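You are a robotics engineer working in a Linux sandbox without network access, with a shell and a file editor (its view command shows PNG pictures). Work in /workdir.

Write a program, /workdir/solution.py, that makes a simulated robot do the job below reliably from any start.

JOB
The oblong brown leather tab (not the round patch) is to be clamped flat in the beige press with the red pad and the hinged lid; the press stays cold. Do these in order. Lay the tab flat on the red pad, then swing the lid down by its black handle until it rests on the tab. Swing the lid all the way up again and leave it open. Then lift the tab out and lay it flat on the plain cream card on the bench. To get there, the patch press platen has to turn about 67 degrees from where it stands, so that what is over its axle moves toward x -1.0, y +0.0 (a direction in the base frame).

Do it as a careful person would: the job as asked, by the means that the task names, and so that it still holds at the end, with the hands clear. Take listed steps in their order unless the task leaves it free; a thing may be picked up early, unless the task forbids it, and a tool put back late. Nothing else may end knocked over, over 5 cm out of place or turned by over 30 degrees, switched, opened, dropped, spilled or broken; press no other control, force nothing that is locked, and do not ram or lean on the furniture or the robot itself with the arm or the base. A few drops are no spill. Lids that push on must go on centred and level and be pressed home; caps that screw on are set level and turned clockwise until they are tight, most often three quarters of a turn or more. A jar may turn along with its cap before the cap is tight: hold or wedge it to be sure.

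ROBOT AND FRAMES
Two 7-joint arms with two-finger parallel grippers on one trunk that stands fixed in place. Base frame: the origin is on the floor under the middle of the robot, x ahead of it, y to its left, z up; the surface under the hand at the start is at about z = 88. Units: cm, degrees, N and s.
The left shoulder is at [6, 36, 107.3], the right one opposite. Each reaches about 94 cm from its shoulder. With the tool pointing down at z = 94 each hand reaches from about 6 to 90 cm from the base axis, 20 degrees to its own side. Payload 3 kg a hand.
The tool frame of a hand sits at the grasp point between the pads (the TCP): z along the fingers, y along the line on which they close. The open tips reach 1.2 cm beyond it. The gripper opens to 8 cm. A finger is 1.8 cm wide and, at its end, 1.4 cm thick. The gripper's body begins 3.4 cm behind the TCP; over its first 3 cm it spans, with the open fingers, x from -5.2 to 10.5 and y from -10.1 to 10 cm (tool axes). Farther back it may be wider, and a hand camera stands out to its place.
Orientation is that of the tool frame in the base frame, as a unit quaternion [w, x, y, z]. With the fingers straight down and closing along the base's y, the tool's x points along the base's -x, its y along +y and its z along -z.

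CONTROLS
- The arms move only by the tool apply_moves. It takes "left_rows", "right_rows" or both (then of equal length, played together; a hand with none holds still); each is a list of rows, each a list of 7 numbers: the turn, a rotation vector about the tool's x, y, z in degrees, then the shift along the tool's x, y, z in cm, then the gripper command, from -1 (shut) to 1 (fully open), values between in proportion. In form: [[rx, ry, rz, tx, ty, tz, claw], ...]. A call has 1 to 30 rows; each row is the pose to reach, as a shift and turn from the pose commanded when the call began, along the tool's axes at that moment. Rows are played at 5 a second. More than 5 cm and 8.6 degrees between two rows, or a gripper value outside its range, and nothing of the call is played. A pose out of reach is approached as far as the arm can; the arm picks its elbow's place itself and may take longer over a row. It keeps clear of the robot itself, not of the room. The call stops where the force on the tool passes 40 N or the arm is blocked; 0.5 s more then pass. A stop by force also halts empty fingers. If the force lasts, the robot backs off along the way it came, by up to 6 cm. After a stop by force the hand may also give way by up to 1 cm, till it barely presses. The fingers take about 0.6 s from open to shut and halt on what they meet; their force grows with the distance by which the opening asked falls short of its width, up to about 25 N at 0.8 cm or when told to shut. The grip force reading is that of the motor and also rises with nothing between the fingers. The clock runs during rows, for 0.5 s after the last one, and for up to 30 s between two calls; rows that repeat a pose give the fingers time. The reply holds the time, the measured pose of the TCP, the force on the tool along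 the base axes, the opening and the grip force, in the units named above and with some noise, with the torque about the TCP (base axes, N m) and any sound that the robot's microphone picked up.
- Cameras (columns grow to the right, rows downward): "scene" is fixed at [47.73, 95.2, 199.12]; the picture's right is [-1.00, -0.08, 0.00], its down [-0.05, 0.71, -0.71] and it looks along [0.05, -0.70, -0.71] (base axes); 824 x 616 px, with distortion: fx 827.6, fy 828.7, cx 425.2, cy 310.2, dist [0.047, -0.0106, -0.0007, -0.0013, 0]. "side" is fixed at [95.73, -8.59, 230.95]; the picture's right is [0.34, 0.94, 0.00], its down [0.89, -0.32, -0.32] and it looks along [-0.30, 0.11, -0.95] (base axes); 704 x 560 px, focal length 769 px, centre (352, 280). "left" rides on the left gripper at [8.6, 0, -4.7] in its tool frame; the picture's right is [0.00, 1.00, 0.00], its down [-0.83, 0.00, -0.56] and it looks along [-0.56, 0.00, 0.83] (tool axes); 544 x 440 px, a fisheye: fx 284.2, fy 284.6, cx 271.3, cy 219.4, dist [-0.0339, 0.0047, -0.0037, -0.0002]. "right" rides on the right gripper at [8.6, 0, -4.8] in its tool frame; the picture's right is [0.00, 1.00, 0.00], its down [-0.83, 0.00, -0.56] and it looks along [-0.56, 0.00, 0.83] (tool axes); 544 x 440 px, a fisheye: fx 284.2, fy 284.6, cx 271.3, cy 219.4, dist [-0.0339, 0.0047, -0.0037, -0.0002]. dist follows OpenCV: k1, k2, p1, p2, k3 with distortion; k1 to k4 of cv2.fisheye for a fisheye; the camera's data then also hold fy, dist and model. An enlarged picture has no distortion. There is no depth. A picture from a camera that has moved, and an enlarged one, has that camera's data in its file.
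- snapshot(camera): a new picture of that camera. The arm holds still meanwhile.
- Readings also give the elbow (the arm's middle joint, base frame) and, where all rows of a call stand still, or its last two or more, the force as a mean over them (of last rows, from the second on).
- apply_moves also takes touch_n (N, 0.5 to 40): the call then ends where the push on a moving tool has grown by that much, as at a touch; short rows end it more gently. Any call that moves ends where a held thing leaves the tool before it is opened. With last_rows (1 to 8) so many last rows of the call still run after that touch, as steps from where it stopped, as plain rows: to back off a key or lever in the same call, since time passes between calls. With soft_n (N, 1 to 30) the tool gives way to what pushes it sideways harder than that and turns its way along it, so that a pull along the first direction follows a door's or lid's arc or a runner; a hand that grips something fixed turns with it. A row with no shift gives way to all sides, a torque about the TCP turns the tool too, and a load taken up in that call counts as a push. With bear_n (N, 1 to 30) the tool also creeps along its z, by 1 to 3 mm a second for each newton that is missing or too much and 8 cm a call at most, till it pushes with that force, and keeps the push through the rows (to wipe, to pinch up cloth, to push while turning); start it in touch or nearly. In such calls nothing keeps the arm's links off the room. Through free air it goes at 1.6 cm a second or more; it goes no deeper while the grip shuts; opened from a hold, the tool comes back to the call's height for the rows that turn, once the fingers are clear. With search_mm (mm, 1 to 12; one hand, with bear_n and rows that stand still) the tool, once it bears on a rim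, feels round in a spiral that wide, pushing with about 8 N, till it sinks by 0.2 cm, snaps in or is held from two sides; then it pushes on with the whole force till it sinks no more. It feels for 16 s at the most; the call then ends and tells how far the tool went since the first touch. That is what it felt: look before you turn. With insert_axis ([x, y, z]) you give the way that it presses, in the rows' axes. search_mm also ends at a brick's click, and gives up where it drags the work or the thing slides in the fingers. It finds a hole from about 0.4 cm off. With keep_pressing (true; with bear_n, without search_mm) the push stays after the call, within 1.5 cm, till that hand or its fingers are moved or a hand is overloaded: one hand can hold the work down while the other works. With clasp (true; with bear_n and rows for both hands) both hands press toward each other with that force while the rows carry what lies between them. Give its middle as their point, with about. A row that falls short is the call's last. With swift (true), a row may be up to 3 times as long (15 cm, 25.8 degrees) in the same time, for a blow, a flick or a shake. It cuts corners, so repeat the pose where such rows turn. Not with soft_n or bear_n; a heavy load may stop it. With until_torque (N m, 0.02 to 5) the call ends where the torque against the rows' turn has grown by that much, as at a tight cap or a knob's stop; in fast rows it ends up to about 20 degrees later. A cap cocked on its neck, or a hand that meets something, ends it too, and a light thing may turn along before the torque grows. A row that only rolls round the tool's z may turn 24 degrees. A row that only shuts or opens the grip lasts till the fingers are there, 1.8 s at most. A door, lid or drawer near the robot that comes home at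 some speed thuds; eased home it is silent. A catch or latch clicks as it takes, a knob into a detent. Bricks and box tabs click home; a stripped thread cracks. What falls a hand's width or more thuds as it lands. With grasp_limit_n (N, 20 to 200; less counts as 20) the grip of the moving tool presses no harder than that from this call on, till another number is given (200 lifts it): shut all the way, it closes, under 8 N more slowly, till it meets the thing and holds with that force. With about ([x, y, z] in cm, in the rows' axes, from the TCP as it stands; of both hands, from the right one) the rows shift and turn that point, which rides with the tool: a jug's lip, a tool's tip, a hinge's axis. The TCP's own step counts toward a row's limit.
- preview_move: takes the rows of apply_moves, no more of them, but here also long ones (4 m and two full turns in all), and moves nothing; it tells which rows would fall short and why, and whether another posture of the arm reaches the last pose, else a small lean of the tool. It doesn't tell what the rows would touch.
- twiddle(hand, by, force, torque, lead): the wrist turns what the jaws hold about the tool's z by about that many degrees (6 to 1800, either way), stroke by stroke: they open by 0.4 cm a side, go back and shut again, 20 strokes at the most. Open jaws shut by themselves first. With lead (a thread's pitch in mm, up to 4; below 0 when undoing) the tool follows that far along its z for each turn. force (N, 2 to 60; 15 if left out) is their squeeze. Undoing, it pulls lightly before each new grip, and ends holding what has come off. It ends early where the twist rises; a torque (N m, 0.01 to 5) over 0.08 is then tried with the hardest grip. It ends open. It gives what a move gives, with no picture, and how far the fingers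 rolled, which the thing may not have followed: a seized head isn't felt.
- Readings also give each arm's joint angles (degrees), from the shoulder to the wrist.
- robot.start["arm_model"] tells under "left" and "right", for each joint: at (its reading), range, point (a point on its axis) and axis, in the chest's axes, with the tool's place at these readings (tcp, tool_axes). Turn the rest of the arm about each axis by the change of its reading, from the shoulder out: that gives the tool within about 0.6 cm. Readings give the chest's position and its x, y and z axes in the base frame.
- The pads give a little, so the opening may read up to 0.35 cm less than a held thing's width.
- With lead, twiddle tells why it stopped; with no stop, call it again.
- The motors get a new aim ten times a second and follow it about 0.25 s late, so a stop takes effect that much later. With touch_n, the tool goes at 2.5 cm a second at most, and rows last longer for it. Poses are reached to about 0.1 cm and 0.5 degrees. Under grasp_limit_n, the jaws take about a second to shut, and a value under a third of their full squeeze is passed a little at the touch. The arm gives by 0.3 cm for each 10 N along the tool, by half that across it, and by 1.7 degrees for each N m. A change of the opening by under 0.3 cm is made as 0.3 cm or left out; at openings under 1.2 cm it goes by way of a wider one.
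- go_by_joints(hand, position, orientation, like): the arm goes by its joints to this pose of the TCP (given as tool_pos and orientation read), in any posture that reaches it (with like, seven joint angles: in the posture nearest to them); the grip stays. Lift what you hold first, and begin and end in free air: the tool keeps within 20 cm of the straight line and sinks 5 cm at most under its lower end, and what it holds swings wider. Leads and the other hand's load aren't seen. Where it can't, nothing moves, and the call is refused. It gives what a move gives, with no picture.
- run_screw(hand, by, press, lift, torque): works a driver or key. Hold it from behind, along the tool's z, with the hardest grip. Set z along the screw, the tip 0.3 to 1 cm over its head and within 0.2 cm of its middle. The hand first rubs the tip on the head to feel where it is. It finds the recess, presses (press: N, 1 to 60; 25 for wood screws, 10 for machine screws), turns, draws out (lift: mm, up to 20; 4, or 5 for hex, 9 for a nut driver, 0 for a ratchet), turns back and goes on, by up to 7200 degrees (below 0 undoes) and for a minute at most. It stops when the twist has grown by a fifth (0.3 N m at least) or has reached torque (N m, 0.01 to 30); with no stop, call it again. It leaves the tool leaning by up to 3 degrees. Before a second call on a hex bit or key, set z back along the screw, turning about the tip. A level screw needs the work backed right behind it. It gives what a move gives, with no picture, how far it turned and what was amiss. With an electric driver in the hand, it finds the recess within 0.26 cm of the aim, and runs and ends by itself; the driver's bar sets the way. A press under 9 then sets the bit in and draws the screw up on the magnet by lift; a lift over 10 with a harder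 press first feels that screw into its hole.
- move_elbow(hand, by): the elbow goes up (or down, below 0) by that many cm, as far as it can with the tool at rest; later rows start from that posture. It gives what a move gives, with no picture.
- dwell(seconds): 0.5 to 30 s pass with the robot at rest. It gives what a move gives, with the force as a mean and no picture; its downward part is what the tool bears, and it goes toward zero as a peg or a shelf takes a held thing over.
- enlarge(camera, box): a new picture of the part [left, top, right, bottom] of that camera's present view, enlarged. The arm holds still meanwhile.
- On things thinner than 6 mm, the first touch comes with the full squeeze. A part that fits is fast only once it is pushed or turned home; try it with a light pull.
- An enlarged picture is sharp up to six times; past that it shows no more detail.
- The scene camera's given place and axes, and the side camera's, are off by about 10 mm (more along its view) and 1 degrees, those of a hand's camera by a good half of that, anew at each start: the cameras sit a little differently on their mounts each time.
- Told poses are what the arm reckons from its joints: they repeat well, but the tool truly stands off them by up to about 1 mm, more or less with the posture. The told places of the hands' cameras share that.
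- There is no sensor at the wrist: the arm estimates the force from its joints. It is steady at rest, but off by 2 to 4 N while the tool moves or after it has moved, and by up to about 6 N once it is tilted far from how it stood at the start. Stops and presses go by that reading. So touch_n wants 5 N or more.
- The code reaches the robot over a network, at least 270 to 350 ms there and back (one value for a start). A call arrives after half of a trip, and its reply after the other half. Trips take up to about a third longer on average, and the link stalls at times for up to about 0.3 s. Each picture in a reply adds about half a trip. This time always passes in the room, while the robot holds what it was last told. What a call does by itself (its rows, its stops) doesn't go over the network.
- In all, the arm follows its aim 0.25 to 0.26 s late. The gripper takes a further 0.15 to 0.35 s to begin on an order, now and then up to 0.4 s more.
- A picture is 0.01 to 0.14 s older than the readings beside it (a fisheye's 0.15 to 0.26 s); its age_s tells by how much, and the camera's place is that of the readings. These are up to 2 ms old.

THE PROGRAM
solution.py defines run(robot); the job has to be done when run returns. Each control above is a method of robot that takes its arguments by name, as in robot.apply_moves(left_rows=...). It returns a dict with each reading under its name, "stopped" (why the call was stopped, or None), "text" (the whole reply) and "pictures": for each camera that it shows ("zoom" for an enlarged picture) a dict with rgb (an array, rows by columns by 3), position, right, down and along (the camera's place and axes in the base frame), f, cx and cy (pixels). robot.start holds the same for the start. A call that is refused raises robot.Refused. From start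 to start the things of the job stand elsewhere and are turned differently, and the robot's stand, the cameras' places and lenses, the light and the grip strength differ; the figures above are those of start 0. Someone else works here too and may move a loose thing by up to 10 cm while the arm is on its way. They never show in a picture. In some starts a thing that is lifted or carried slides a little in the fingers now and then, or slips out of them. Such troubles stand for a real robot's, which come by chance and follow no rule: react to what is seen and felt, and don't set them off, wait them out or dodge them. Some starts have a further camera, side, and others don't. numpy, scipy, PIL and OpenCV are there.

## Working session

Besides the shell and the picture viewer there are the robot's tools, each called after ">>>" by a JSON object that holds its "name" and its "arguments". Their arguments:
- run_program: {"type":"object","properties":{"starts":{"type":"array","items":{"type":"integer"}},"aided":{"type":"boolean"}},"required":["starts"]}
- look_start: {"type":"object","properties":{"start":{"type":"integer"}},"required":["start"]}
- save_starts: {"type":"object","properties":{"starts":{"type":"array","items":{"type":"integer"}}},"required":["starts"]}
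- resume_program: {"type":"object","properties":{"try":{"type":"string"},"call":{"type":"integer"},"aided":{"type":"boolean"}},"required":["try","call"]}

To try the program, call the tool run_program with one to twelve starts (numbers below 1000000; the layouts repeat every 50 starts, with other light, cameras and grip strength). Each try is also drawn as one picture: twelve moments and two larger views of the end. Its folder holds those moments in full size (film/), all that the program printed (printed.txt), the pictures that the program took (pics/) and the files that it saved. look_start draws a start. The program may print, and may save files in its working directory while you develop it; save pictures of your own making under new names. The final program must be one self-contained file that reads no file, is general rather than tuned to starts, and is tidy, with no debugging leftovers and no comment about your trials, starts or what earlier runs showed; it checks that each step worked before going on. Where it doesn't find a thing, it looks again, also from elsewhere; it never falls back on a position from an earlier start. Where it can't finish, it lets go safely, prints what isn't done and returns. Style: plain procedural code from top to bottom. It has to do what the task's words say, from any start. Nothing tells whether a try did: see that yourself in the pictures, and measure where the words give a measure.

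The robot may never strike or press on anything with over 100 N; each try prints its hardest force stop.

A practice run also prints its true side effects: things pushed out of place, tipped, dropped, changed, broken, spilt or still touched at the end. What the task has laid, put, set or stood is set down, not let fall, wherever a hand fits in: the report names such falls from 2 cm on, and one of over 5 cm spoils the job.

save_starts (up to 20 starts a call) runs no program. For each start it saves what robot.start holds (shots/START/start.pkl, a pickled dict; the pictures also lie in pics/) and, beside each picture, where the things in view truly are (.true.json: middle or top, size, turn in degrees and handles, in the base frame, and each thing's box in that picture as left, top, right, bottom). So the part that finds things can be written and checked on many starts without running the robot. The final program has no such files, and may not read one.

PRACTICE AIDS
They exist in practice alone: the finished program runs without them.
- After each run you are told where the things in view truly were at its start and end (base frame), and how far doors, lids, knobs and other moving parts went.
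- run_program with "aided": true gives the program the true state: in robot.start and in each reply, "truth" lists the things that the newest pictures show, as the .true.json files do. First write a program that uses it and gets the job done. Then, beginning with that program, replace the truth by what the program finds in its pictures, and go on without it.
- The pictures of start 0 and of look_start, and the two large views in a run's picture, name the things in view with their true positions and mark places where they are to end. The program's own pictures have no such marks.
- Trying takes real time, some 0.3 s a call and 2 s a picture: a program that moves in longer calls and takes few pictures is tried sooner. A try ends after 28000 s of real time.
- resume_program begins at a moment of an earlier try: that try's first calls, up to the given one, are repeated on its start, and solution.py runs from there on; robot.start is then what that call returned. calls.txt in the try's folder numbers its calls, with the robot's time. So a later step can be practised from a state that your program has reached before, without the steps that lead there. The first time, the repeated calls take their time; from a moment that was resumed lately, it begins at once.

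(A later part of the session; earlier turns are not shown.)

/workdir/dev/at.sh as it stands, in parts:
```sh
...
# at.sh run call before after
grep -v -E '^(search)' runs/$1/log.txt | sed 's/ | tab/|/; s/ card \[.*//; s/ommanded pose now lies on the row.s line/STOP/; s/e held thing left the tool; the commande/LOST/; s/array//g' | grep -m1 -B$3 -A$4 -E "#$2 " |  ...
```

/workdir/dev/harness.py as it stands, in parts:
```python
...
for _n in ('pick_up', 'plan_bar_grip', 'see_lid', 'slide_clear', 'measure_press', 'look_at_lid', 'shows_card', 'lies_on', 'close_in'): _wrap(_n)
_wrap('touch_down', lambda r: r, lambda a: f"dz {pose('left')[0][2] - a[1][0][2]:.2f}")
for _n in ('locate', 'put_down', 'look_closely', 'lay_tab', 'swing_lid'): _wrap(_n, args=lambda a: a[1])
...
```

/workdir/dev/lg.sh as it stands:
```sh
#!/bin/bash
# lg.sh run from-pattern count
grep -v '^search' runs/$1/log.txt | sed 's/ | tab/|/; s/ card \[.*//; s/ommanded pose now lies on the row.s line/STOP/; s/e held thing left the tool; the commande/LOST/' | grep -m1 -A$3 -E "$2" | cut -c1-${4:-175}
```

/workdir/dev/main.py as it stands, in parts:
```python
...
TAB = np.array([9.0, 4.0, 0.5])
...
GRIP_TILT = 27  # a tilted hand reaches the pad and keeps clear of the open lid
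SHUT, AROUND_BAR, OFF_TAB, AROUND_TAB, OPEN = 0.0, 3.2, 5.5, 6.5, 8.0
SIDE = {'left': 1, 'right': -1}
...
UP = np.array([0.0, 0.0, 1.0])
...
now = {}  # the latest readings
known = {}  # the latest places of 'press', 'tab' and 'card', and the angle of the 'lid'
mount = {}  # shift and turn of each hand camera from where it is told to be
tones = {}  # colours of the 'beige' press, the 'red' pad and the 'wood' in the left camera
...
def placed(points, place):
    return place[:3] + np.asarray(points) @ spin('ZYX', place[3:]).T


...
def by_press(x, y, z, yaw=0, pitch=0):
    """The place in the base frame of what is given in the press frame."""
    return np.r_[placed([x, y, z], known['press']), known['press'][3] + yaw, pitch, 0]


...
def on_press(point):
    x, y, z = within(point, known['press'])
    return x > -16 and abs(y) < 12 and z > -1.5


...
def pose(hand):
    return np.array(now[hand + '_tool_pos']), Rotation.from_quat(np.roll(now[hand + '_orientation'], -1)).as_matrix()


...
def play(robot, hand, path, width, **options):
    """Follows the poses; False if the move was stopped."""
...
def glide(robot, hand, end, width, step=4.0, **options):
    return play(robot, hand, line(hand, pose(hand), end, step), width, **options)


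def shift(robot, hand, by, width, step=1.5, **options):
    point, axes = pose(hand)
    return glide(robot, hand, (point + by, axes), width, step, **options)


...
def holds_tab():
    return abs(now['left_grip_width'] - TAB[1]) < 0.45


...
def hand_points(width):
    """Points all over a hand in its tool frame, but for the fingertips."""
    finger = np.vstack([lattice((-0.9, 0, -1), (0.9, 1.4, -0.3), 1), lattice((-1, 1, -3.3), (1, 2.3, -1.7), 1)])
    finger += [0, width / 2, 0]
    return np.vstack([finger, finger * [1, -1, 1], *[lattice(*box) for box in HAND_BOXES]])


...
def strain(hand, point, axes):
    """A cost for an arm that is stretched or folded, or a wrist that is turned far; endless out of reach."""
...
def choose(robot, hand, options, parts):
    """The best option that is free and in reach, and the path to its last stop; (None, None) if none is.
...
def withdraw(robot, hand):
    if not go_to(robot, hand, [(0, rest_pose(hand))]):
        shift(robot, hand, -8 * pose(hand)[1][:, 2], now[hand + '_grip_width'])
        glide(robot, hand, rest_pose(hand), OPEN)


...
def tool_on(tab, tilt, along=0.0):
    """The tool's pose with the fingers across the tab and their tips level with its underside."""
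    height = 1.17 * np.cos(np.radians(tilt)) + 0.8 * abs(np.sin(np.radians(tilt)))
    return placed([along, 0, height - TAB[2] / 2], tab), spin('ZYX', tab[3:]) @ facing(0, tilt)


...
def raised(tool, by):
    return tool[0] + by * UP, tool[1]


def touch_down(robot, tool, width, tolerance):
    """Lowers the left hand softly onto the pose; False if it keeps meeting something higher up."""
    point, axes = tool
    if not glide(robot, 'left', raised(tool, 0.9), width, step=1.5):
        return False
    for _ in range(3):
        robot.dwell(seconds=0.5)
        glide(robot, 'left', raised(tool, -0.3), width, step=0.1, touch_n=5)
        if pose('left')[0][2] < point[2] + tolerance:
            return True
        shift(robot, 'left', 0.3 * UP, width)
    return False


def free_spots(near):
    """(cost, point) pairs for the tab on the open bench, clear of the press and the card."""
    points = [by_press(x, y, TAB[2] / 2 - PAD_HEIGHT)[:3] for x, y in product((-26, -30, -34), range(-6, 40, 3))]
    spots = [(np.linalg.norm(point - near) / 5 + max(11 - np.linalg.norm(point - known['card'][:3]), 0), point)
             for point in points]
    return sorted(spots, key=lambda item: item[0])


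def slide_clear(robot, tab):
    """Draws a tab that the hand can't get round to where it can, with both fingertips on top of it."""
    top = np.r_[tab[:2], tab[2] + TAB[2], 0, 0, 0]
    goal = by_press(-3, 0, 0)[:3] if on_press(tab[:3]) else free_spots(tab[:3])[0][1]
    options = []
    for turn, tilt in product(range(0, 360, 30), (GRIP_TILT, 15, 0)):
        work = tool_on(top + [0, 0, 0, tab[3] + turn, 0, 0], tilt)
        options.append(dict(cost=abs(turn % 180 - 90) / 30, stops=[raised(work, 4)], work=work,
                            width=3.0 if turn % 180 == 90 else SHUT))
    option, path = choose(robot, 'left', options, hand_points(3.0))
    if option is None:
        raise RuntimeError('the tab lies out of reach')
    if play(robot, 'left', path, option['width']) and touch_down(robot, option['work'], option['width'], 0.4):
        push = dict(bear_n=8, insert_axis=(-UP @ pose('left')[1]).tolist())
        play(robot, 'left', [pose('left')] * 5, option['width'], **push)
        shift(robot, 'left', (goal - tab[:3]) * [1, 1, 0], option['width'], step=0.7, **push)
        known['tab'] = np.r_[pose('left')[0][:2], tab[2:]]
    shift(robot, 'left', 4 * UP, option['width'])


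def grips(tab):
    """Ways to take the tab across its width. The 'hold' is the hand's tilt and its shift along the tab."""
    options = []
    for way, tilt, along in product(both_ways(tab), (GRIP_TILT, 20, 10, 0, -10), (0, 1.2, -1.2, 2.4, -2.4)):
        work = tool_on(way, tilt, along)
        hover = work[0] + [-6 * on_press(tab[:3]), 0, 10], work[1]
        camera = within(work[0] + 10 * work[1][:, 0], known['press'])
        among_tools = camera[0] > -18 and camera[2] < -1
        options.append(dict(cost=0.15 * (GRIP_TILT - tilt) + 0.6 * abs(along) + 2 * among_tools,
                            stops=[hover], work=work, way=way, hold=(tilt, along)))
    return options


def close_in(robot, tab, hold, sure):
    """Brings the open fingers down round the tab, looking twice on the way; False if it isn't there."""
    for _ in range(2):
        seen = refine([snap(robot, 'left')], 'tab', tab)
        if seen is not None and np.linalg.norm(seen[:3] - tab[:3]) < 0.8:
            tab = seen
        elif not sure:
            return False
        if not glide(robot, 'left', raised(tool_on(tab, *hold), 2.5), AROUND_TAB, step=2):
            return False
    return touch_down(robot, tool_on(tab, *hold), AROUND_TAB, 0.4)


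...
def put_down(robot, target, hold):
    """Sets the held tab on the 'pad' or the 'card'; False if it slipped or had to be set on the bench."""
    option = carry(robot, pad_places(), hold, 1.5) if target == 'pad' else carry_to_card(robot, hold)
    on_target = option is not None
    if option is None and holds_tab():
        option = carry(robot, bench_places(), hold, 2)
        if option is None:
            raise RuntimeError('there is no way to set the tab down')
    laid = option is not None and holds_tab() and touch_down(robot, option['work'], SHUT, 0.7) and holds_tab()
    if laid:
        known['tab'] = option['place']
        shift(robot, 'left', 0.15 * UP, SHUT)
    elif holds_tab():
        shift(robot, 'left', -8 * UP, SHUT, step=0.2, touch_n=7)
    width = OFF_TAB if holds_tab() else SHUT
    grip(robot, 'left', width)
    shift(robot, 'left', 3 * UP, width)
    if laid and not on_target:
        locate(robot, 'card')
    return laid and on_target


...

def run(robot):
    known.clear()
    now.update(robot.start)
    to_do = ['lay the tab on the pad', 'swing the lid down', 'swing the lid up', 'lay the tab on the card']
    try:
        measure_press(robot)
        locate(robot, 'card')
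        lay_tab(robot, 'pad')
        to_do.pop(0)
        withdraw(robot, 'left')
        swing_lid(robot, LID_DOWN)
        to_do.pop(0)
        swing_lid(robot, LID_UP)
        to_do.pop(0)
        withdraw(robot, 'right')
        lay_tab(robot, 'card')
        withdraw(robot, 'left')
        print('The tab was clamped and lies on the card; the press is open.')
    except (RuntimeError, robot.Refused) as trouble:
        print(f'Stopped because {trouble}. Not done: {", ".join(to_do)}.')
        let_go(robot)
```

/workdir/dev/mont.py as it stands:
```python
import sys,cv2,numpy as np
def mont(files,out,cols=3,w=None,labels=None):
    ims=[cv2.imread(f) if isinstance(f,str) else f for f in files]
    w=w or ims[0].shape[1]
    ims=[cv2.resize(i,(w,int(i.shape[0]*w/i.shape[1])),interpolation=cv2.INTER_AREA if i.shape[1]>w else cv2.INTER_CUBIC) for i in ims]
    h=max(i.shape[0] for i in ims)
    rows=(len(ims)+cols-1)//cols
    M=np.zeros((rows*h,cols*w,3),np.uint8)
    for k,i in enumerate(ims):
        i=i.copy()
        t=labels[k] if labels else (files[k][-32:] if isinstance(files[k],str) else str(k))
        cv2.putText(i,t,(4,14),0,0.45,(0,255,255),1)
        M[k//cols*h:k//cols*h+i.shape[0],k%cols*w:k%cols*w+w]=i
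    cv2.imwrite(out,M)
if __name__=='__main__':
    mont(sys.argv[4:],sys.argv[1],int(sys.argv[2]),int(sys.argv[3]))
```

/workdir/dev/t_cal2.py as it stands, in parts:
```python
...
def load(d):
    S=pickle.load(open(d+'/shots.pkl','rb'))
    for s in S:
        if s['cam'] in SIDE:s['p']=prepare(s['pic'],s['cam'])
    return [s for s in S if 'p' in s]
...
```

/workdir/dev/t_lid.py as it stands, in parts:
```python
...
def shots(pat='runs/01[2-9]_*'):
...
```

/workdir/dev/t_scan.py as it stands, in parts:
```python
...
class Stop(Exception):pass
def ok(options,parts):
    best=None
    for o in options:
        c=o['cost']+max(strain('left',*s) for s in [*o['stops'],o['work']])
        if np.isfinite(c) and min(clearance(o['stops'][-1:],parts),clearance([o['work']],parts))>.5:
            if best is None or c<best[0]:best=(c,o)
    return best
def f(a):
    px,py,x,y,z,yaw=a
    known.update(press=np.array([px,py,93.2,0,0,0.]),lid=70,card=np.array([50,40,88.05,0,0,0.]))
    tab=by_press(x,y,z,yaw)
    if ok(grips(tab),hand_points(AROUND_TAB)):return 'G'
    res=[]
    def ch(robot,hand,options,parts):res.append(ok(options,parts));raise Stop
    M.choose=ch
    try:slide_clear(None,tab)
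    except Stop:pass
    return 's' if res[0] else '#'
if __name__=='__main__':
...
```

```bash
cd /workdir && python3 - <<'E'
s=open('dev/main.py').read()
def rep(old,new,n=1):
    global s
    assert s.count(old)==n,(s.count(old),old)
    s=s.replace(old,new)
a=s.index('def touch_down(');b=s.index('def free_spots(')
s=s[:a]+'''def touch_down(robot, hand, tool, width, tolerance):
    """Lowers the hand softly onto the pose; False if it keeps meeting something higher up."""
    if not glide(robot, hand, raised(tool, 0.9), width, step=1.5):
        return False
    for _ in range(3):
        robot.dwell(seconds=0.5)
        glide(robot, hand, raised(tool, -0.3), width, step=0.1, touch_n=5)
        if pose(hand)[0][2] < tool[0][2] + tolerance:
            return True
        shift(robot, hand, 0.3 * UP, width)
    return False


'''+s[b:]
a=s.index('def slide_clear(');b=s.index('def grips(')
s=s[:a]+'''def slide_clear(robot, tab):
    """Draws a tab that can't be gripped to where it can, with the fingertips of either hand on top of it."""
    goal = by_press(-3, 1, 0)[:3] if on_press(tab[:3]) else free_spots(tab[:3])[0][1]
    options = []
    for turn, tilt, along in product(range(0, 360, 30), (GRIP_TILT, 15, 0), (0, 3, -3)):
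        work = tool_on(np.r_[placed([along, 0, TAB[2]], tab), tab[3] + turn, 0, 0], tilt)
        options.append(dict(cost=abs(turn % 180 - 90) / 30 + abs(along), stops=[raised(work, 4)], work=work,
                            width=3.0 if turn % 180 == 90 and along == 0 else SHUT))
    for hand in SIDE:
        option, path = choose(robot, hand, options, hand_points(3.0))
        if option is not None:
            break
        withdraw(robot, hand)
    else:
        raise RuntimeError('the tab lies out of reach')
    width = option['width']
    if play(robot, hand, path, width) and touch_down(robot, hand, option['work'], width, 0.4):
        push = dict(bear_n=8, insert_axis=(-UP @ pose(hand)[1]).tolist())
        play(robot, hand, [pose(hand)] * 5, width, **push)
        shift(robot, hand, (goal - tab[:3]) * [1, 1, 0], width, step=0.7, **push)
        known['tab'] = np.r_[goal[:2], tab[2:]]
    shift(robot, hand, 4 * UP, width)
    if hand == 'right':
        withdraw(robot, hand)


'''+s[b:]
rep("touch_down(robot, tool_on(tab, *hold), AROUND_TAB, 0.4)","touch_down(robot, 'left', tool_on(tab, *hold), AROUND_TAB, 0.4)")
rep("""    laid = option is not None and holds_tab() and touch_down(robot, option['work'], SHUT, 0.7) and holds_tab()
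""","""    laid = holds_tab() and touch_down(robot, 'left', option['work'], SHUT, 0.7) and holds_tab()
""")
open('dev/main.py','w').write(s)
h=open('dev/harness.py').read()
h=h.replace("""f"dz {pose('left')[0][2] - a[1][0][2]:.2f}")""","""f"dz {pose(a[1])[0][2] - a[2][0][2]:.2f}")""")
open('dev/harness.py','w').write(h)
t=open('dev/t_scan.py').read()
t=t.replace("def ok(options,parts):","def ok(options,parts,hand='left'):").replace("strain('left',*s)","strain(hand,*s)")
t=t.replace("def ch(robot,hand,options,parts):res.append(ok(options,parts));raise Stop","def ch(robot,hand,options,parts):\n        if ok(options,parts,hand):res.append(hand[0]);raise Stop\n        return None,None\n    M.withdraw=lambda *a:None")
t=t.replace("except Stop:pass","except (Stop,RuntimeError):pass").replace("return 's' if res[0] else '#'","return res[0] if res else '#'")
open('dev/t_scan.py','w').write(t)
E
python3 dev/t_scan.py
cat > dev/mkres.py <<'E'
# mkres.py run 'python body' : solution.py that restores what the run knew at its last picture and then runs the body
import sys,pickle,numpy as np
S=pickle.load(open(f'runs/{sys.argv[1]}/shots.pkl','rb'));s=S[int(sys.argv[3]) if len(sys.argv)>3 else -1]
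lit=lambda d:'{'+', '.join(f"{k!r}: "+(f"np.array({np.asarray(v).tolist()})" if np.ndim(v) else repr(float(v))) for k,v in d.items())+'}'
body='\n'.join('    '+l for l in sys.argv[2].strip('\n').split('\n'))
open('solution.py','w').write(open('dev/main.py').read()+f"\n\ndef run(robot):\n    now.update(robot.start); known.update({lit(s['known'])}); mount.update({lit(s['mount'])}); tones.update({lit(s['tones'])})\n{body}\n"+open('dev/harness.py').read())
E
grep -n -E 'snap|swing_lid|lay_tab' runs/016_start49/log.txt | sed -n '14,32p' | cut -c1-60 | tr '\n' ';'; dev/lg.sh 016_start49 '^swing_lid 70' 3 100
```

```text
77 2.1   yaw -50, -20, 10, 50, 90; columns y=+7..-7
  6 ####### ####### ####### ####### #######
  4 ####### ####### GGGG##G ####### #######
  2 GGlll## GGGGGGG GGGGGGG lllll#l #######
  0 GGGllll GGGGGGG GGGGGGG llllGGl lllllll
 -2 GGGGGGG GGGGGGG GGGGGGG lllGGGG Gllllll
 -4 GGGGGGG GGGGGGG GGGGGGG GGGGGGG Gllllll
 -7 GGGGGGG GGGGGGG GGGGGGG GGGGGGG GGGGGGG
77 -17.9   yaw -50, -20, 10, 50, 90; columns y=+7..-7
  6 ####### ####### ####### ####### #######
  4 ####### ####### ####### ####### #######
  2 GGrrr## GGGGrrr Gllrrrr lrrrr#r #######
  0 GGGllrr GGGGGrr GGllrrr llrrrrr lllrrrr
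 -2 GGGGGGr GGGGGGr GGGllrr llllrrr Gllllrr
 -4 GGGGGGl GGGGGGl GGGGllr lllllrr Glllllr
 -7 GGGGGlG GGGGGGG GGGGGGl Gllllll GGGGGGl
82 -2.9   yaw -50, -20, 10, 50, 90; columns y=+7..-7
  6 ####### ####### ####### ####### #######
  4 ####### ####### GGGG### ####### #######
  2 GGlll## GGGGGGG GGGGllr lllll#r #######
  0 GGGllll GGGGGGG GGGGGlr llllllr llllllr
 -2 GGGGGGG GGGGGGG GGGGGGG lllllll Gllllll
 -4 GGGGGGG GGGGGGG GGGGGGG GGGllll Gllllll
 -7 GGGGGGG GGGGGGG GGGGGGG GGGGGll GGGGGGG
82 -12.9   yaw -50, -20, 10, 50, 90; columns y=+7..-7
  6 ####### ####### ####### ####### #######
  4 ####### ####### ####### ####### #######
  2 GGrrr## GGlrrrr Glrrrrr lrrrr#r #######
  0 GGGlrrr GGGGrrr GGllrrr llrrrrr llrrrrr
 -2 GGGGGrr GGGGGrr GGGllrr llllrrr Gllllrr
 -4 GGGGGGl GGGGGGl GGGGllr lllllrr Glllllr
 -7 GGGGGlr GGGGGGG GGGGGGr Glllllr GGGGGll
84:   #75 snap 13;87:   #79 snap 14;96:lay_tab pad -> None (2.7s);102:   #85 snap 15;116:   #97 snap 16;119:swing_lid 2.6 -> None (0.7s);123:   #101 snap 17;137:   #113 snap 18;140:swing_lid 70.0 -> None (0.6s);145:   #119 snap 19;148:   #123 snap 20;158:   #127 snap 21;169:   #137 snap 22;184:   #149 snap 23;187:   #153 snap 24;195:   #155 snap 25;198:lay_tab card -> None (1.8s);swing_lid 70.0 -> None (0.6s)
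choose  -> (array([ 45., -42., 132.]), array([ 0., -0.,  0.]), '', 15) (0.0s)
   #115 t182.7 r n15  [45.11, -42.21, 132.15] e0.28 F [1.5, 0.6, 0.5] w 8.0 q [-5, -25, -3, 107, -1,
choose  -> (array([ 69.9, -15.5, 107.9]), array([-23.,  28.,   0.]), '', 17) (0.0s)
```

```bash
cd /workdir && python3 dev/mkres.py 016_start49 '
tab = known["tab"]
opts = []
for turn, tilt in product((0, 180, 30, 210), (27, 15)):
    work = tool_on(np.r_[placed([0, 0, 0.5], tab), tab[3] + turn, 0, 0], tilt)
    opts.append(dict(cost=0, stops=[raised(work, 4)], work=work))
o, path = choose(robot, "right", opts, hand_points(3.0))
play(robot, "right", path, SHUT); touch_down(robot, "right", o["work"], SHUT, 0.4)
push = dict(bear_n=8, insert_axis=(-UP @ pose("right")[1]).tolist())
play(robot, "right", [pose("right")] * 5, SHUT, **push)
shift(robot, "right", np.array([1, -6.5, 0]), SHUT, step=0.7, **push)
shift(robot, "right", 4 * UP, SHUT); withdraw(robot, "right")
lay_tab(robot, "card"); withdraw(robot, "left")
' 21
```

```text
(no output)
```

>>> {"name": "resume_program", "arguments": {"try": "016_start49", "call": 115, "aided": true}}

```text
start 49: the program ran to its end; ended at 302 s after 75 calls; force stops 0; side effects: none; picture: runs/017_start49/film.png
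truly, at the start (base frame, cm): leather tab middle [48.4, -3.6, 88.2], turned 178.0 degrees; patch press pad top [77.0, -17.9, 93.2], turned -90.0 degrees; patch press platen middle [81.9, -17.9, 107.8], turned to 69.6 degrees (shut 0.0, open 70.0); laundry card middle [57.2, 16.7, 88.0], turned -65.0 degrees
truly, at the end (base frame, cm): leather tab middle [57.1, 16.7, 88.3], turned -66.0 degrees; patch press pad top [77.0, -17.9, 93.2], turned -90.0 degrees; patch press platen middle [81.9, -17.9, 107.8], turned to 69.8 degrees (shut 0.0, open 70.0); laundry card middle [57.2, 16.7, 88.0], turned -65.0 degrees; iron-on patch middle [50.0, -35.0, 88.1], turned 90.0 degrees
truly, parts that move: patch press platen turns from 0 (shut) to 70 (open) degrees: 69.6 at the start, 2.5 to 70 on the way, 69.8 at the end; patch press heat dial turns from 0 (shut) to 180 (open) degrees: 0 at the start, 0 to 0 on the way, 0 at the end; kitchen scale tare button slides from 0 (shut) to 2 (open) mm: -0 at the start, -0 to -0 on the way, -0 at the end; eyelet press lever turns from 0 (shut) to 28 (open) degrees: -0 at the start, -0 to -0 on the way, -0 at the end; battery tester test button slides from 0 (shut) to 3 (open) mm: -0 at the start, -0 to -0 on the way, -0 at the end; label printer print button slides from 0 (shut) to 3 (open) mm: -0 at the start, -0 to -0 on the way, -0 at the end; yarn winder turning plate turns from 0 (shut) to 360 (open) degrees: -0 at the start, -0 to -0 on the way, -0 at the end; yarn winder crank turns from 0 (shut) to 360 (open) degrees: -0 at the start, -0 to -0 on the way, -0 at the end
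t 302.1 picks 2 pulls 0 slides 1 lost 0 unseen 0
```

```bash
cd /workdir && dev/lg.sh 017_start49 '^look_closely' 62 150 | grep -v -E '^choose|snap' | sed 's/ q \[[^]]*\]//; s/array//g'
```

```text
look_closely tab -> [ 76.98 -24.01  93.4  154.3   -0.    -0.  ] (0.6s)
locate tab -> [ 76.98 -24.01  93.4  154.3   -0.    -0.  ] (0.6s)
   #20 t219.0 l n16  [44.76, 41.86, 132.11] e0.30 F [-0.6, 0.9, -1.0] w 7.96 | [77.0, -24.0, 93.4] y-25.0 t0 lid 69.
   #22 t223.1 r n13  [76.76, -23.87, 98.85] e0.33 F [-0.2, -0.1, 0.7] w 0.0 | [77.0, -24.0, 93.4] y-25.0 t0 lid 69.9
   #23 t224.3 r n2  [77.04, -23.98, 96.08] e0.14 F [-1.7, 0.0, 0.7] w 0.0 | [77.0, -24.0, 93.4] y-25.0 t0 lid 69.9
   #25 t229.3 r n14 T [76.96, -24.04, 95.15] e0.40 F [-1.9, -0.2, 0.9] w 0.0 STOP| [77.0, -24.0, 93.4] y-25.0 t0 lid 
touch_down dz 0.10 -> True (0.0s)
   #26 t231.1 r n5  [76.97, -24.03, 95.14] e0.02 F [-2.5, 0.3, 6.0] w 0.0 | [77.0, -23.9, 93.4] y-25.0 t0 lid 69.9
   #27 t234.3 r n12  [74.18, -17.06, 95.13] e0.22 F [0.6, -0.9, 6.9] w 0.0 | [74.3, -17.1, 93.4] y-26.0 t0 lid 69.8
   #28 t235.8 r n3  [74.09, -16.91, 98.7] e0.46 F [-0.8, 0.4, 0.2] w 0.0 | [74.2, -17.0, 93.4] y-25.0 t0 lid 69.8
   #30 t239.8 r n13  [44.98, -42.02, 131.94] e0.07 F [0.1, 0.8, 0.2] w 8.0 | [74.2, -17.0, 93.4] y-25.0 t0 lid 69.8
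slide_clear  -> None (0.2s)
pick_up  -> None (0.2s)
   #32 t244.4 l n17  [68.89, -12.91, 108.06] e0.20 F [0.0, 0.6, -0.7] w 7.96 | [74.2, -17.0, 93.4] y-25.0 t0 lid 69.8
   #36 t248.5 l n5  [70.02, -6.63, 111.86] e0.09 F [-0.6, -0.8, -1.1] w 7.96 | [74.2, -17.0, 93.4] y-25.0 t0 lid 69.8
fit  -> (([1., 1.]), ([ 74.23, -17.  ,  93.27, 154.3 ,  -0.15,  -4.85])) (0.0s)
fit  -> (([1., 1.]), ([ 74.15, -16.91,  93.4 , 154.7 ,  -0.  ,  -0.  ])) (0.0s)
look_closely tab -> [ 74.15 -16.91  93.4  154.7   -0.    -0.  ] (0.5s)
locate tab -> [ 74.15 -16.91  93.4  154.7   -0.    -0.  ] (0.5s)
   #40 t252.9 l n6  [68.34, -16.93, 104.65] e0.21 F [-0.1, -0.7, -1.3] w 6.44 | [74.2, -17.0, 93.4] y-25.0 t0 lid 69.8
fit  -> (([1.]), ([ 74.12, -16.94,  93.4 , 334.53,   0.  ,   0.  ])) (0.0s)
   #43 t256.6 l n5  [74.06, -16.99, 97.06] e0.08 F [-1.7, 0.0, -0.6] w 6.44 | [74.2, -17.0, 93.4] y-25.0 t0 lid 69.8
fit  -> (([1.]), ([ 73.94, -16.89,  93.4 , 334.63,   0.  ,   0.  ])) (0.0s)
   #46 t259.4 l n1  [73.97, -16.95, 97.01] e0.08 F [-1.4, 0.3, -0.4] w 6.44 | [74.2, -17.0, 93.4] y-25.0 t0 lid 69.8
   #47 t260.6 l n2  [73.92, -16.85, 95.45] e0.05 F [-1.6, 1.2, 0.0] w 6.44 | [74.2, -17.0, 93.4] y-25.0 t0 lid 69.8
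   #49 t265.4 l n12 T [73.9, -16.88, 94.71] e0.46 F [-1.2, 1.5, -0.1] w 6.44 STOP| [74.2, -17.0, 93.4] y-25.0 t0 lid 69
touch_down dz 0.16 -> True (0.0s)
close_in  -> True (0.1s)
   #50 t267.0 l n2  [73.89, -16.88, 94.72] e0.01 F [-1.3, 1.6, -0.3] w 3.84 | [74.2, -17.1, 93.5] y-25.0 t0 lid 69.8
   #51 t268.0 l n1  [73.91, -16.86, 96.15] e0.08 F [0.2, 0.4, -1.2] w 3.84 | [74.2, -17.1, 94.9] y-25.0 t0 lid 69.8
pick_up  -> (27, 0) (0.1s)
   #53 t271.8 l n13  [57.31, 16.9, 96.4] e0.11 F [0.2, 0.6, -2.7] w 3.84 | [57.4, 16.5, 95.1] y-66.0 t0 lid 69.8
fit  -> (([1.]), ([ 56.99,  17.02,  88.  , 114.94,   0.  ,  -0.  ])) (0.0s)
shows_card  -> True (0.0s)
   #57 t275.3 l n2  [57.07, 17.08, 91.45] e0.10 F [-0.9, 0.3, -0.9] w 3.84 | [57.2, 16.7, 90.2] y-65.0 t0 lid 69.8
   #58 t276.3 l n1  [56.97, 17.04, 90.34] e0.03 F [0.2, 0.9, -0.2] w 3.84 | [57.1, 16.7, 89.1] y-65.0 t0 lid 69.8
   #60 t280.8 l n12 T [56.97, 17.04, 89.58] e0.43 F [-0.6, 1.5, -0.6] w 3.84 STOP| [57.1, 16.7, 88.3] y-66.0 t0 lid 69
touch_down dz 0.13 -> True (0.0s)
   #61 t281.8 l n1  [56.97, 17.03, 89.72] e0.01 F [-0.5, 0.7, -1.4] w 3.84 | [57.1, 16.7, 88.5] y-66.0 t0 lid 69.8
   #62 t283.4 l n2  [56.96, 17.03, 89.72] e0.01 F [-0.5, 0.7, -1.2] w 5.44 | [57.1, 16.7, 88.3] y-66.0 t0 lid 69.8
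   #63 t284.6 l n2  [56.95, 16.96, 92.7] e0.07 F [1.3, 0.9, -2.4] w 5.44 | [57.1, 16.7, 88.3] y-66.0 t0 lid 69.8
put_down card -> True (0.2s)
   #65 t286.9 l n4  [57.62, 15.56, 104.19] e0.08 F [0.6, 1.4, -0.7] w 7.96 | [57.1, 16.7, 88.3] y-66.0 t0 lid 69.8
   #69 t292.6 l n13  [55.53, 16.29, 104.08] e0.07 F [-0.7, 1.7, 1.0] w 7.96 | [57.1, 16.7, 88.3] y-66.0 t0 lid 69.8
```

```bash
cd /workdir && python3 - <<'E'
import glob,pickle,numpy as np
for d in sorted(glob.glob('runs/01[356]_*')):
    S=pickle.load(open(d+'/shots.pkl','rb'))
    for s in S:
        if s['tag']=='look_at_lid':
            T={t['name']:t for t in s['truth']};t=T['leather tab'];p=T['patch press pad']['top']
            print(d[9:],p[:2],np.round(np.array(t['centre'][:2])-p[:2],1),t['yaw'],end=' | ');break
E
grep -n -B3 -m1 '^pick_up' runs/016_start14/log.txt | cut -c1-100
python3 dev/mkres.py 016_start14 '
hold = (27, 0)
for x, y, yaw in ((-16.2, 2, -8), (-13.5, 3, -8), (-15.2, 4, -50), (-10, 1, -30), (-17.5, -3, -15)):
    if not holds_tab():
        hold = pick_up(robot, locate(robot, "tab"), False)
        if hold is None: continue
    known["tab"][2] = 94; known["tab"][:2] = known["press"][:2]
    o = carry(robot, [(0, by_press(x, y, 1.3, yaw))], hold, 0.5)
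    _log("DROP", x, y, yaw, o is not None)
    grip(robot, "left", AROUND_TAB); shift(robot, "left", 3 * UP, AROUND_TAB)
    try: lay_tab(robot, "pad")
    except RuntimeError as e: print(x, y, yaw, e); break
    print(x, y, yaw, "ok", now["t"])
withdraw(robot, "left")
' 12
```

```text
start12 [82.0, -7.9] [-1.1  0. ] 155.0 | start16 [77.0, -7.8] [-1.5  0.1] -20.0 | start17 [77.0, -12.9] [-1.3 -0.1] -20.0 | start29 [82.0, -12.9] [-2.4  0. ] -25.0 | start3 [82.0, -2.9] [-1.2  0. ] -20.0 | start46 [77.0, -2.9] [-1.3 -0.2] -20.0 | start15 [77.0, -7.9] [-1.2  0. ] 160.0 | start16 [77.0, -7.8] [-1.4  0.1] -20.0 | start17 [77.0, -12.9] [-1.3 -0.1] 160.0 | start14 [82.0, -2.8] [-1.4  0. ] -21.0 | start25 [77.0, -7.9] [-1.4  0. ] 160.0 | start26 [77.0, -2.9] [-1.3  0. ] 160.0 | start28 [77.0, -17.9] [-1.2  0. ] -20.0 | start30 [82.0, -2.9] [-1.3  0. ] 160.0 | start33 [77.0, -7.9] [-1.2 -0.1] 160.0 | start4 [77.0, -17.9] [-1.3 -0.1] -20.0 | start41 [82.0, -7.9] [-1.3  0.1] -25.0 | start45 [77.0, -17.9] [-1.2  0. ] -30.0 | start47 [77.0, -7.8] [-1.2 -0.1] -20.0 | start49 [77.0, -17.9] [-1.1 -0.2] -26.0 | start6 [77.0, -7.8] [-1.2 -0.2] -20.0 | 68-touch_down dz 0.10 -> True (0.0s)
69-   #61 t91.3 l n2  [50.08, 14.84, 89.53] e0.02 F [-1.8, 1.8, 3.0] w 3.88 q [-13, 9, 47, 150, 54, 
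70-   #62 t92.4 l n1  [50.03, 14.87, 91.07] e0.07 F [-0.2, 2.5, -1.6] w 3.88 q [-11, 5, 45, 151, 53,
71:pick_up  -> (27, 0) (0.2s)
```

>>> {"name": "resume_program", "arguments": {"try": "016_start14", "call": 62, "aided": true}}

```text
start 14: the program ran to its end; ended at 628 s after 374 calls; force stops 1, the hardest at 41 N; side effects: heatpress dial was changed; picture: runs/018_start14/film.png
truly, at the start (base frame, cm): leather tab middle [50.1, 14.8, 88.2], turned -37.0 degrees; patch press pad top [82.0, -2.8, 93.2], turned -90.0 degrees; patch press platen middle [86.9, -2.8, 107.8], turned to 69.6 degrees (shut 0.0, open 70.0); laundry card middle [60.4, 43.8, 88.0], turned -135.0 degrees
truly, at the end (base frame, cm): leather tab middle [80.3, -2.7, 93.4], turned -19.0 degrees; patch press pad top [82.1, -2.9, 93.2], turned -90.0 degrees; patch press platen middle [86.8, -2.9, 107.7], turned to 68.6 degrees (shut 0.0, open 70.0); laundry card middle [60.4, 43.8, 88.0], turned -135.0 degrees
truly, parts that move: patch press platen turns from 0 (shut) to 70 (open) degrees: 69.6 at the start, 68.6 to 69.6 on the way, 68.6 at the end; patch press heat dial turns from 0 (shut) to 180 (open) degrees: 0 at the start, 0 to 112.4 on the way, 112.4 at the end; kitchen scale tare button slides from 0 (shut) to 2 (open) mm: -0 at the start, -0 to -0 on the way, -0 at the end; eyelet press lever turns from 0 (shut) to 28 (open) degrees: -0 at the start, -0 to -0 on the way, -0 at the end; yarn winder turning plate turns from 0 (shut) to 360 (open) degrees: -0 at the start, -0 to -0 on the way, -0 at the end; battery tester test button slides from 0 (shut) to 3 (open) mm: -0 at the start, -0 to -0 on the way, -0 at the end; label printer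 print button slides from 0 (shut) to 3 (open) mm: -0 at the start, -0 to -0 on the way, -0 at the end; yarn winder crank turns from 0 (shut) to 360 (open) degrees: -0 at the start, -0 to -0 on the way, -0 at the end
-16.2 2 -8 ok 152.4
-13.5 3 -8 ok 363.6
-10 1 -30 ok 524.0
-17.5 -3 -15 ok 621.6
t 627.7 picks 12 pulls 0 slides 0 lost 0 unseen 1
```

```bash
cd /workdir; python3 dev/audit.py 018; python3 - <<'E'
import pickle
S=pickle.load(open('runs/018_start14/shots.pkl','rb'))
for i,s in enumerate(S):
    T={t['name']:t for t in s['truth']}
    t=T.get('leather tab');d=T.get('patch press heat dial')
    print(i,s['tag'][:5],t and t['centre'],t and t['tilt'],d and d.get('now'),end=' | ')
E
echo; grep -n -E 'DROP|^locate' runs/018_start14/log.txt | cut -c1-100
```

```text
018_start14 Fl14 Fr0 pick(20,0) pad+ pick(27,0) TD0.94@93 pickNONE@94 TD0.78@121 pickNONE@122 TD0.80@148 pickNONE@149 pick(27,0) pad+ pickNONE@206 pick(27,-2.4) UNSEEN@237 TD0.75@269 pickNONE@270 pick(27,-2.4) F14@294 le9.37@294 pad+ pick(27,0) pick(20,0) pad+
0 look_ [63.5, -0.1, 90.5] 30 0.0 | 1 look_ [63.5, -0.1, 90.5] 30 0.0 | 2 close [63.5, -0.1, 90.5] 30 0.0 | 3 close [63.5, -0.1, 90.5] 30 0.0 | 4 look_ [80.3, -2.6, 93.4] 0 0.0 | 5 look_ [80.3, -2.6, 93.4] 0 0.0 | 6 look_ [80.3, -2.6, 93.4] 0 0.0 | 7 look_ [80.3, -2.6, 93.4] 0 0.0 | 8 close [80.3, -2.6, 93.4] 0 0.0 | 9 close [80.3, -2.6, 93.4] 0 0.0 | 10 look_ [68.5, 0.1, 92.7] 0 0.0 | 11 look_ [68.5, 0.1, 92.7] 0 0.0 | 12 close [68.5, 0.1, 92.7] 0 0.0 | 13 close [68.5, 0.1, 92.7] 0 0.0 | 14 look_ [68.5, 0.1, 92.7] 0 0.0 | 15 look_ [68.5, 0.1, 92.7] 0 0.0 | 16 close [68.5, 0.1, 92.7] 0 0.0 | 17 close [68.5, 0.1, 92.7] 0 0.0 | 18 look_ [68.5, 0.1, 92.7] 0 0.0 | 19 look_ [68.5, 0.1, 92.7] 0 0.0 | 20 close [68.5, 0.1, 92.7] 0 0.0 | 21 close [68.5,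 0.1, 92.7] 0 0.0 | 22 look_ [68.5, 0.1, 92.7] 0 0.0 | 23 look_ [68.5, 0.1, 92.7] 0 0.0 | 24 close [68.5, 0.1, 92.7] 0 0.0 | 25 close [68.5, 0.1, 92.7] 0 0.0 | 26 look_ [80.7, -2.9, 93.4] 0 0.0 | 27 look_ [80.7, -2.9, 93.4] 0 0.0 | 28 look_ [80.7, -2.9, 93.4] 0 0.0 | 29 look_ [80.7, -2.9, 93.4] 0 0.0 | 30 close [80.7, -2.9, 93.4] 0 0.0 | 31 close [84.5, -7.7, 93.4] 0 0.0 | 32 look_ [84.5, -7.7, 93.4] 0 0.0 | 33 look_ [84.5, -7.7, 93.4] 0 0.0 | 34 close [84.5, -7.7, 93.4] 0 0.0 | 35 close [84.5, -7.7, 93.4] 0 0.0 | 36 look_ [70.2, -3.2, 93.1] 7 0.0 | 37 look_ [69.6, -4.3, 93.0] 7 0.0 | 38 locat [69.3, -5.5, 93.0] 7 0.0 | 39 look_ [69.3, -5.6, 93.0] 7 -0.0 | 40 look_ [69.3, -5.6, 93.0] 7 -0.0 | 41 close [69.3, -5.6, 93.0] 7 -0.0 | 42 close [69.3, -5.6, 93.0] 7 -0.0 | 43 look_ [69.2, -5.6, 92.9] 7 0.0 | 44 look_ [69.2, -5.6, 92.9] 7 0.0 | 45 close [69.2, -5.6, 92.9] 7 0.0 | 46 close [69.2, -5.6, 92.9] 7 0.0 | 47 look_ [80.3, -2.9, 93.4] 0 112.4 | 48 look_ [80.3, -2.9, 93.4] 0 112.4 | 49 look_ [80.3, -2.9, 93.4] 0 112.4 | 50 look_ [80.3, -2.9, 93.4] 0 112.4 | 51 close [80.3, -2.9, 93.4] 0 112.4 | 52 close [80.3, -2.9, 93.4] 0 112.4 | 53 look_ [63.5, -5.5, 90.5] 29 112.4 | 54 look_ [63.5, -5.5, 90.5] 29 112.4 | 55 close [63.5, -5.5, 90.5] 29 112.4 | 56 close [63.5, -5.5, 90.5] 29 112.4 | 57 look_ [80.3, -2.7, 93.4] 0 112.4 | 58 look_ [80.3, -2.7, 93.4] 0 112.4 | 
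3:DROP -16.2 2 -8 True
17:locate tab -> [ 63.53  -0.1   90.21 179.56  29.15   2.11] (0.7s)
55:locate tab -> [ 80.2   -2.69  93.47 160.26  -0.    -0.  ] (0.6s)
70:locate tab -> [ 80.25  -2.69  93.47 160.25  -0.    -0.  ] (0.6s)
88:DROP -13.5 3 -8 True
102:locate tab -> [ 68.45   0.08  92.52 172.29   1.66  -2.84] (0.6s)
133:locate tab -> [ 68.51   0.16  92.63 171.66  -1.18  -2.66] (0.7s)
165:locate tab -> [ 68.45   0.09  92.52 172.2    1.87  -1.74] (0.7s)
196:locate tab -> [ 68.53   0.18  92.68 171.55  -1.29  -3.38] (0.8s)
236:locate tab -> [ 80.64  -2.94  93.47 160.33  -0.    -0.  ] (0.6s)
251:locate tab -> [ 80.64  -2.97  93.47 160.27  -0.    -0.  ] (0.6s)
274:locate tab -> [ 84.55  -7.92  93.47 160.13  -0.    -0.  ] (0.6s)
292:DROP -10 1 -30 True
323:locate tab -> [ 69.26  -5.77  92.76 175.79   7.66  -2.74] (2.5s)
355:locate tab -> [ 69.16  -5.67  92.88 177.79   7.38  -1.93] (0.7s)
392:locate tab -> [ 80.19  -2.96  93.47 160.71  -0.    -0.  ] (0.6s)
407:locate tab -> [ 80.19  -2.95  93.47 160.59  -0.    -0.  ] (0.6s)
425:DROP -17.5 -3 -15 True
439:locate tab -> [ 63.49  -5.53  90.23 167.22  27.78  -6.18] (0.7s)
478:locate tab -> [ 80.19  -2.73  93.47 160.39  -0.    -0.  ] (0.6s)
```

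```bash
cd /workdir && f(){ sed -n "$1p" runs/018_start14/log.txt | grep -v -E '^search|snap' | sed 's/ | tab/|/; s/ card \[.*//; s/ommanded pose now lies on the row.s line/STOP/; s/ q \[[^]]*\]//; s/array//g' | cut -c1-150; }; f 102,119; echo ...; f 284,300; echo ...; f 355,380; sed -n 290,296p runs/018_start14/calls.txt
```

```text
locate tab -> [ 68.45   0.08  92.52 172.29   1.66  -2.84] (0.6s)
choose  -> (([68.4,  0. , 93.7]), ([-9., 29.,  3.]), (27, 0), 6) (0.1s)
   #77 t203.2 l n6  [62.37, 0.04, 103.64] e0.05 F [-1.0, 2.0, 1.4] w 6.46 | [68.5, 0.1, 92.7] y172.0 t0 lid 69.5
fit  -> (([0.99]), ([ 68.71,   0.02,  92.52, 351.69,  -1.66,   2.84])) (0.0s)
   #80 t207.1 l n5  [68.67, -0.03, 96.12] e0.05 F [0.2, 2.3, 1.1] w 6.46 | [68.5, 0.1, 92.7] y172.0 t0 lid 69.5
fit  -> (([0.83]), ([ 68.8 ,   0.01,  92.52, 349.34,  -1.66,   2.84])) (0.0s)
   #83 t210.1 l n1  [68.81, -0.0, 96.28] e0.13 F [-0.6, 1.7, 1.0] w 6.46 | [68.5, 0.1, 92.7] y172.0 t0 lid 69.5
   #84 t211.3 l n2  [68.73, -0.06, 94.55] e0.04 F [-1.4, 2.8, 3.6] w 6.46 | [68.5, 0.1, 92.7] y172.0 t0 lid 69.5
   #86 t215.3 l n12 T [68.73, -0.08, 94.27] e0.90 F [-1.8, 1.2, 2.0] w 6.46 STOP| [68.5, 0.1, 92.7] y172.0 t0 lid 69.5
   #87 t216.3 l n1  [68.7, -0.0, 94.56] e0.09 F [-1.2, 0.4, 0.3] w 6.46 | [68.5, 0.1, 92.7] y172.0 t0 lid 69.5
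   #89 t219.7 l n12 T [68.69, 0.01, 94.28] e0.91 F [-1.2, 1.2, 2.4] w 6.46 STOP| [68.5, 0.1, 92.7] y172.0 t0 lid 69.5
   #90 t220.7 l n1  [68.71, -0.0, 94.54] e0.05 F [-0.3, 2.0, 1.5] w 6.46 | [68.5, 0.1, 92.7] y172.0 t0 lid 69.4
   #92 t224.0 l n12 T [68.77, -0.02, 94.28] e0.91 F [-1.0, 2.7, 3.0] w 6.46 STOP| [68.5, 0.1, 92.7] y172.0 t0 lid 69.4
   #93 t225.0 l n1  [68.78, -0.04, 94.61] e0.04 F [-0.3, 2.3, 0.8] w 6.46 | [68.5, 0.1, 92.7] y172.0 t0 lid 69.4
touch_down dz 0.94 -> False (0.0s)
close_in  -> False (0.1s)
...
   #225 t408.6 l n12 T [82.17, -7.09, 94.76] e0.44 F [-0.8, 2.0, 3.1] w 6.46 STOP| [84.5, -7.7, 93.4] y161.0 t0 lid 69.1
touch_down dz 0.14 -> True (0.0s)
close_in  -> True (0.1s)
   #226 t410.3 l n2  [82.19, -7.07, 94.76] e0.03 F [-0.7, 2.2, 2.7] w 3.88 | [84.5, -7.8, 93.5] y162.0 t0 lid 69.1
   #227 t411.3 l n1  [82.16, -7.05, 96.15] e0.12 F [-0.4, 3.8, 0.1] w 3.88 | [84.5, -7.8, 94.8] y162.0 t0 lid 69.1
pick_up  -> (27, -2.4) (0.2s)
choose  -> (([70. , -0.7, 95.7]), ([-30.,  27.,  -0.]), '', 4) (0.0s)
   #229 t413.3 l n4  [69.96, -0.7, 96.28] e0.12 F [-1.1, 1.7, 0.6] w 3.88 | [72.1, -1.9, 95.0] y150.0 t0 lid 69.1
DROP -10 1 -30 True
   #230 t415.0 l n2  [69.98, -0.66, 96.27] e0.05 F [-2.1, 1.4, 0.7] w 6.46 | [71.8, -2.0, 93.3] y151.0 t7 lid 69.1
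   #231 t416.2 l n2  [69.97, -0.67, 99.24] e0.03 F [0.0, 1.4, 0.7] w 6.46 | [71.5, -2.2, 93.2] y154.0 t7 lid 69.1
choose  -> (([ 68.8,  -1.9, 110.9]), ([-135.,   -2.,   -0.]), '', 18) (0.1s)
   #233 t421.2 l n18  [68.84, -1.85, 110.91] e0.03 F [0.6, 2.1, 0.0] w 7.96 | [70.5, -2.8, 93.1] y158.0 t7 lid 69.0
choose  -> (([ 69.4,   0.3, 110.9]), ([-60.,   8.,   0.]), '', 12) (0.1s)
   #237 t426.7 l n12  [69.33, 0.29, 110.93] e0.06 F [-0.5, 2.0, 0.6] w 7.96 | [69.7, -3.9, 93.0] y166.0 t7 lid 69.0
...
locate tab -> [ 69.16  -5.67  92.88 177.79   7.38  -1.93] (0.7s)
choose  -> (([66.6, -5.6, 93.7]), ([-3., 34.,  2.]), (27, -2.4), 14) (0.1s)
   #281 t489.4 l n14  [60.65, -5.52, 103.71] e0.09 F [-1.6, 1.9, 0.4] w 6.46 | [69.2, -5.6, 92.9] y178.0 t7 lid 68.8
fit  -> (([0.99]), ([ 69.09,  -5.75,  92.88, 358.07,  -7.38,   1.93])) (0.0s)
   #284 t493.2 l n5  [66.48, -5.79, 96.17] e0.13 F [-1.7, 3.4, 1.3] w 6.46 | [69.2, -5.6, 92.9] y178.0 t7 lid 68.8
fit  -> (([0.75]), ([ 69.48,  -5.77,  92.88, 357.37,  -7.38,   1.93])) (0.0s)
   #287 t496.2 l n1  [66.98, -5.76, 96.28] e0.09 F [-2.1, 1.8, 1.3] w 6.46 | [69.2, -5.6, 92.9] y178.0 t7 lid 68.8
   #288 t497.4 l n2  [66.98, -5.62, 94.51] e0.13 F [-1.1, 2.9, 1.6] w 6.46 | [69.2, -5.6, 92.9] y178.0 t7 lid 68.8
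   #290 t502.1 l n11 T [66.95, -5.71, 93.67] e0.25 F [0.5, 2.1, 0.8] w 6.46 STOP| [69.2, -5.6, 92.9] y178.0 t7 lid 68.8
touch_down dz -0.05 -> True (0.0s)
close_in  -> True (0.1s)
   #291 t504.3 l n2  [66.94, -5.69, 93.66] e0.02 F [0.8, 3.2, 3.1] w 3.91 | [69.2, -5.7, 93.0] y178.0 t7 lid 68.7
   #292 t505.4 l n1  [66.97, -5.67, 95.14] e0.04 F [-0.3, 2.9, -0.3] w 3.91 | [69.2, -5.7, 94.5] y178.0 t6 lid 68.7
pick_up  -> (27, -2.4) (0.2s)
choose  -> (([78.3, -2. , 94.6]), ([-20.,  27.,  -0.]), '', 4) (0.1s)
   #294 t507.1 l n4  [69.32, -4.61, 95.39] e9.37 F [-2.1, 13.3, 3.9] w 3.91 s are from after the stop); the commande| [71.5, -4.8, 94.6] y172.0 t4 lid
   #295 t509.4 l n7  [78.06, -2.56, 95.45] e0.58 F [-1.7, 2.0, 1.0] w 3.91 | [80.1, -3.2, 94.5] y161.0 t1 lid 68.7
   #297 t513.8 l n13 T [78.27, -2.21, 94.76] e0.47 F [0.3, 0.3, 2.0] w 3.91 STOP| [80.3, -2.9, 93.8] y161.0 t2 lid 68.7
touch_down dz 0.14 -> True (0.0s)
   #298 t514.9 l n1  [78.26, -2.22, 94.84] e0.07 F [0.1, 0.0, 0.5] w 3.91 | [80.3, -2.9, 93.8] y161.0 t2 lid 68.7
   #299 t516.5 l n2  [78.26, -2.22, 94.84] e0.00 F [0.1, 0.0, 0.7] w 5.51 | [80.3, -2.9, 93.4] y161.0 t0 lid 68.7
   #300 t517.7 l n2  [78.23, -2.25, 97.88] e0.06 F [-1.0, 2.8, 1.8] w 5.51 | [80.3, -2.9, 93.4] y161.0 t0 lid 68.7
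put_down pad -> True (0.1s)
choose  -> (([ 74.8,   0.1, 108. ]), ([-28.,  28.,  -0.]), '', 3) (0.0s)
290 411.7 s preview_move
291 413.3 s apply_moves
292 415.0 s apply_moves
293 416.2 s apply_moves
294 416.8 s preview_move
295 421.2 s apply_moves
296 422.5 s dwell
```

```bash
cd /workdir && python3 - <<'E'
import sys,pickle
sys.path.insert(0,'dev')
from mont import mont
S=pickle.load(open('runs/018_start14/shots.pkl','rb'))
ids=[12,13,36,37,45,46]
mont([S[i]['pic']['rgb'][...,::-1].copy() for i in ids],'pics/m.png',3,500,[str(i) for i in ids])
E
```

```text
(no output)
```

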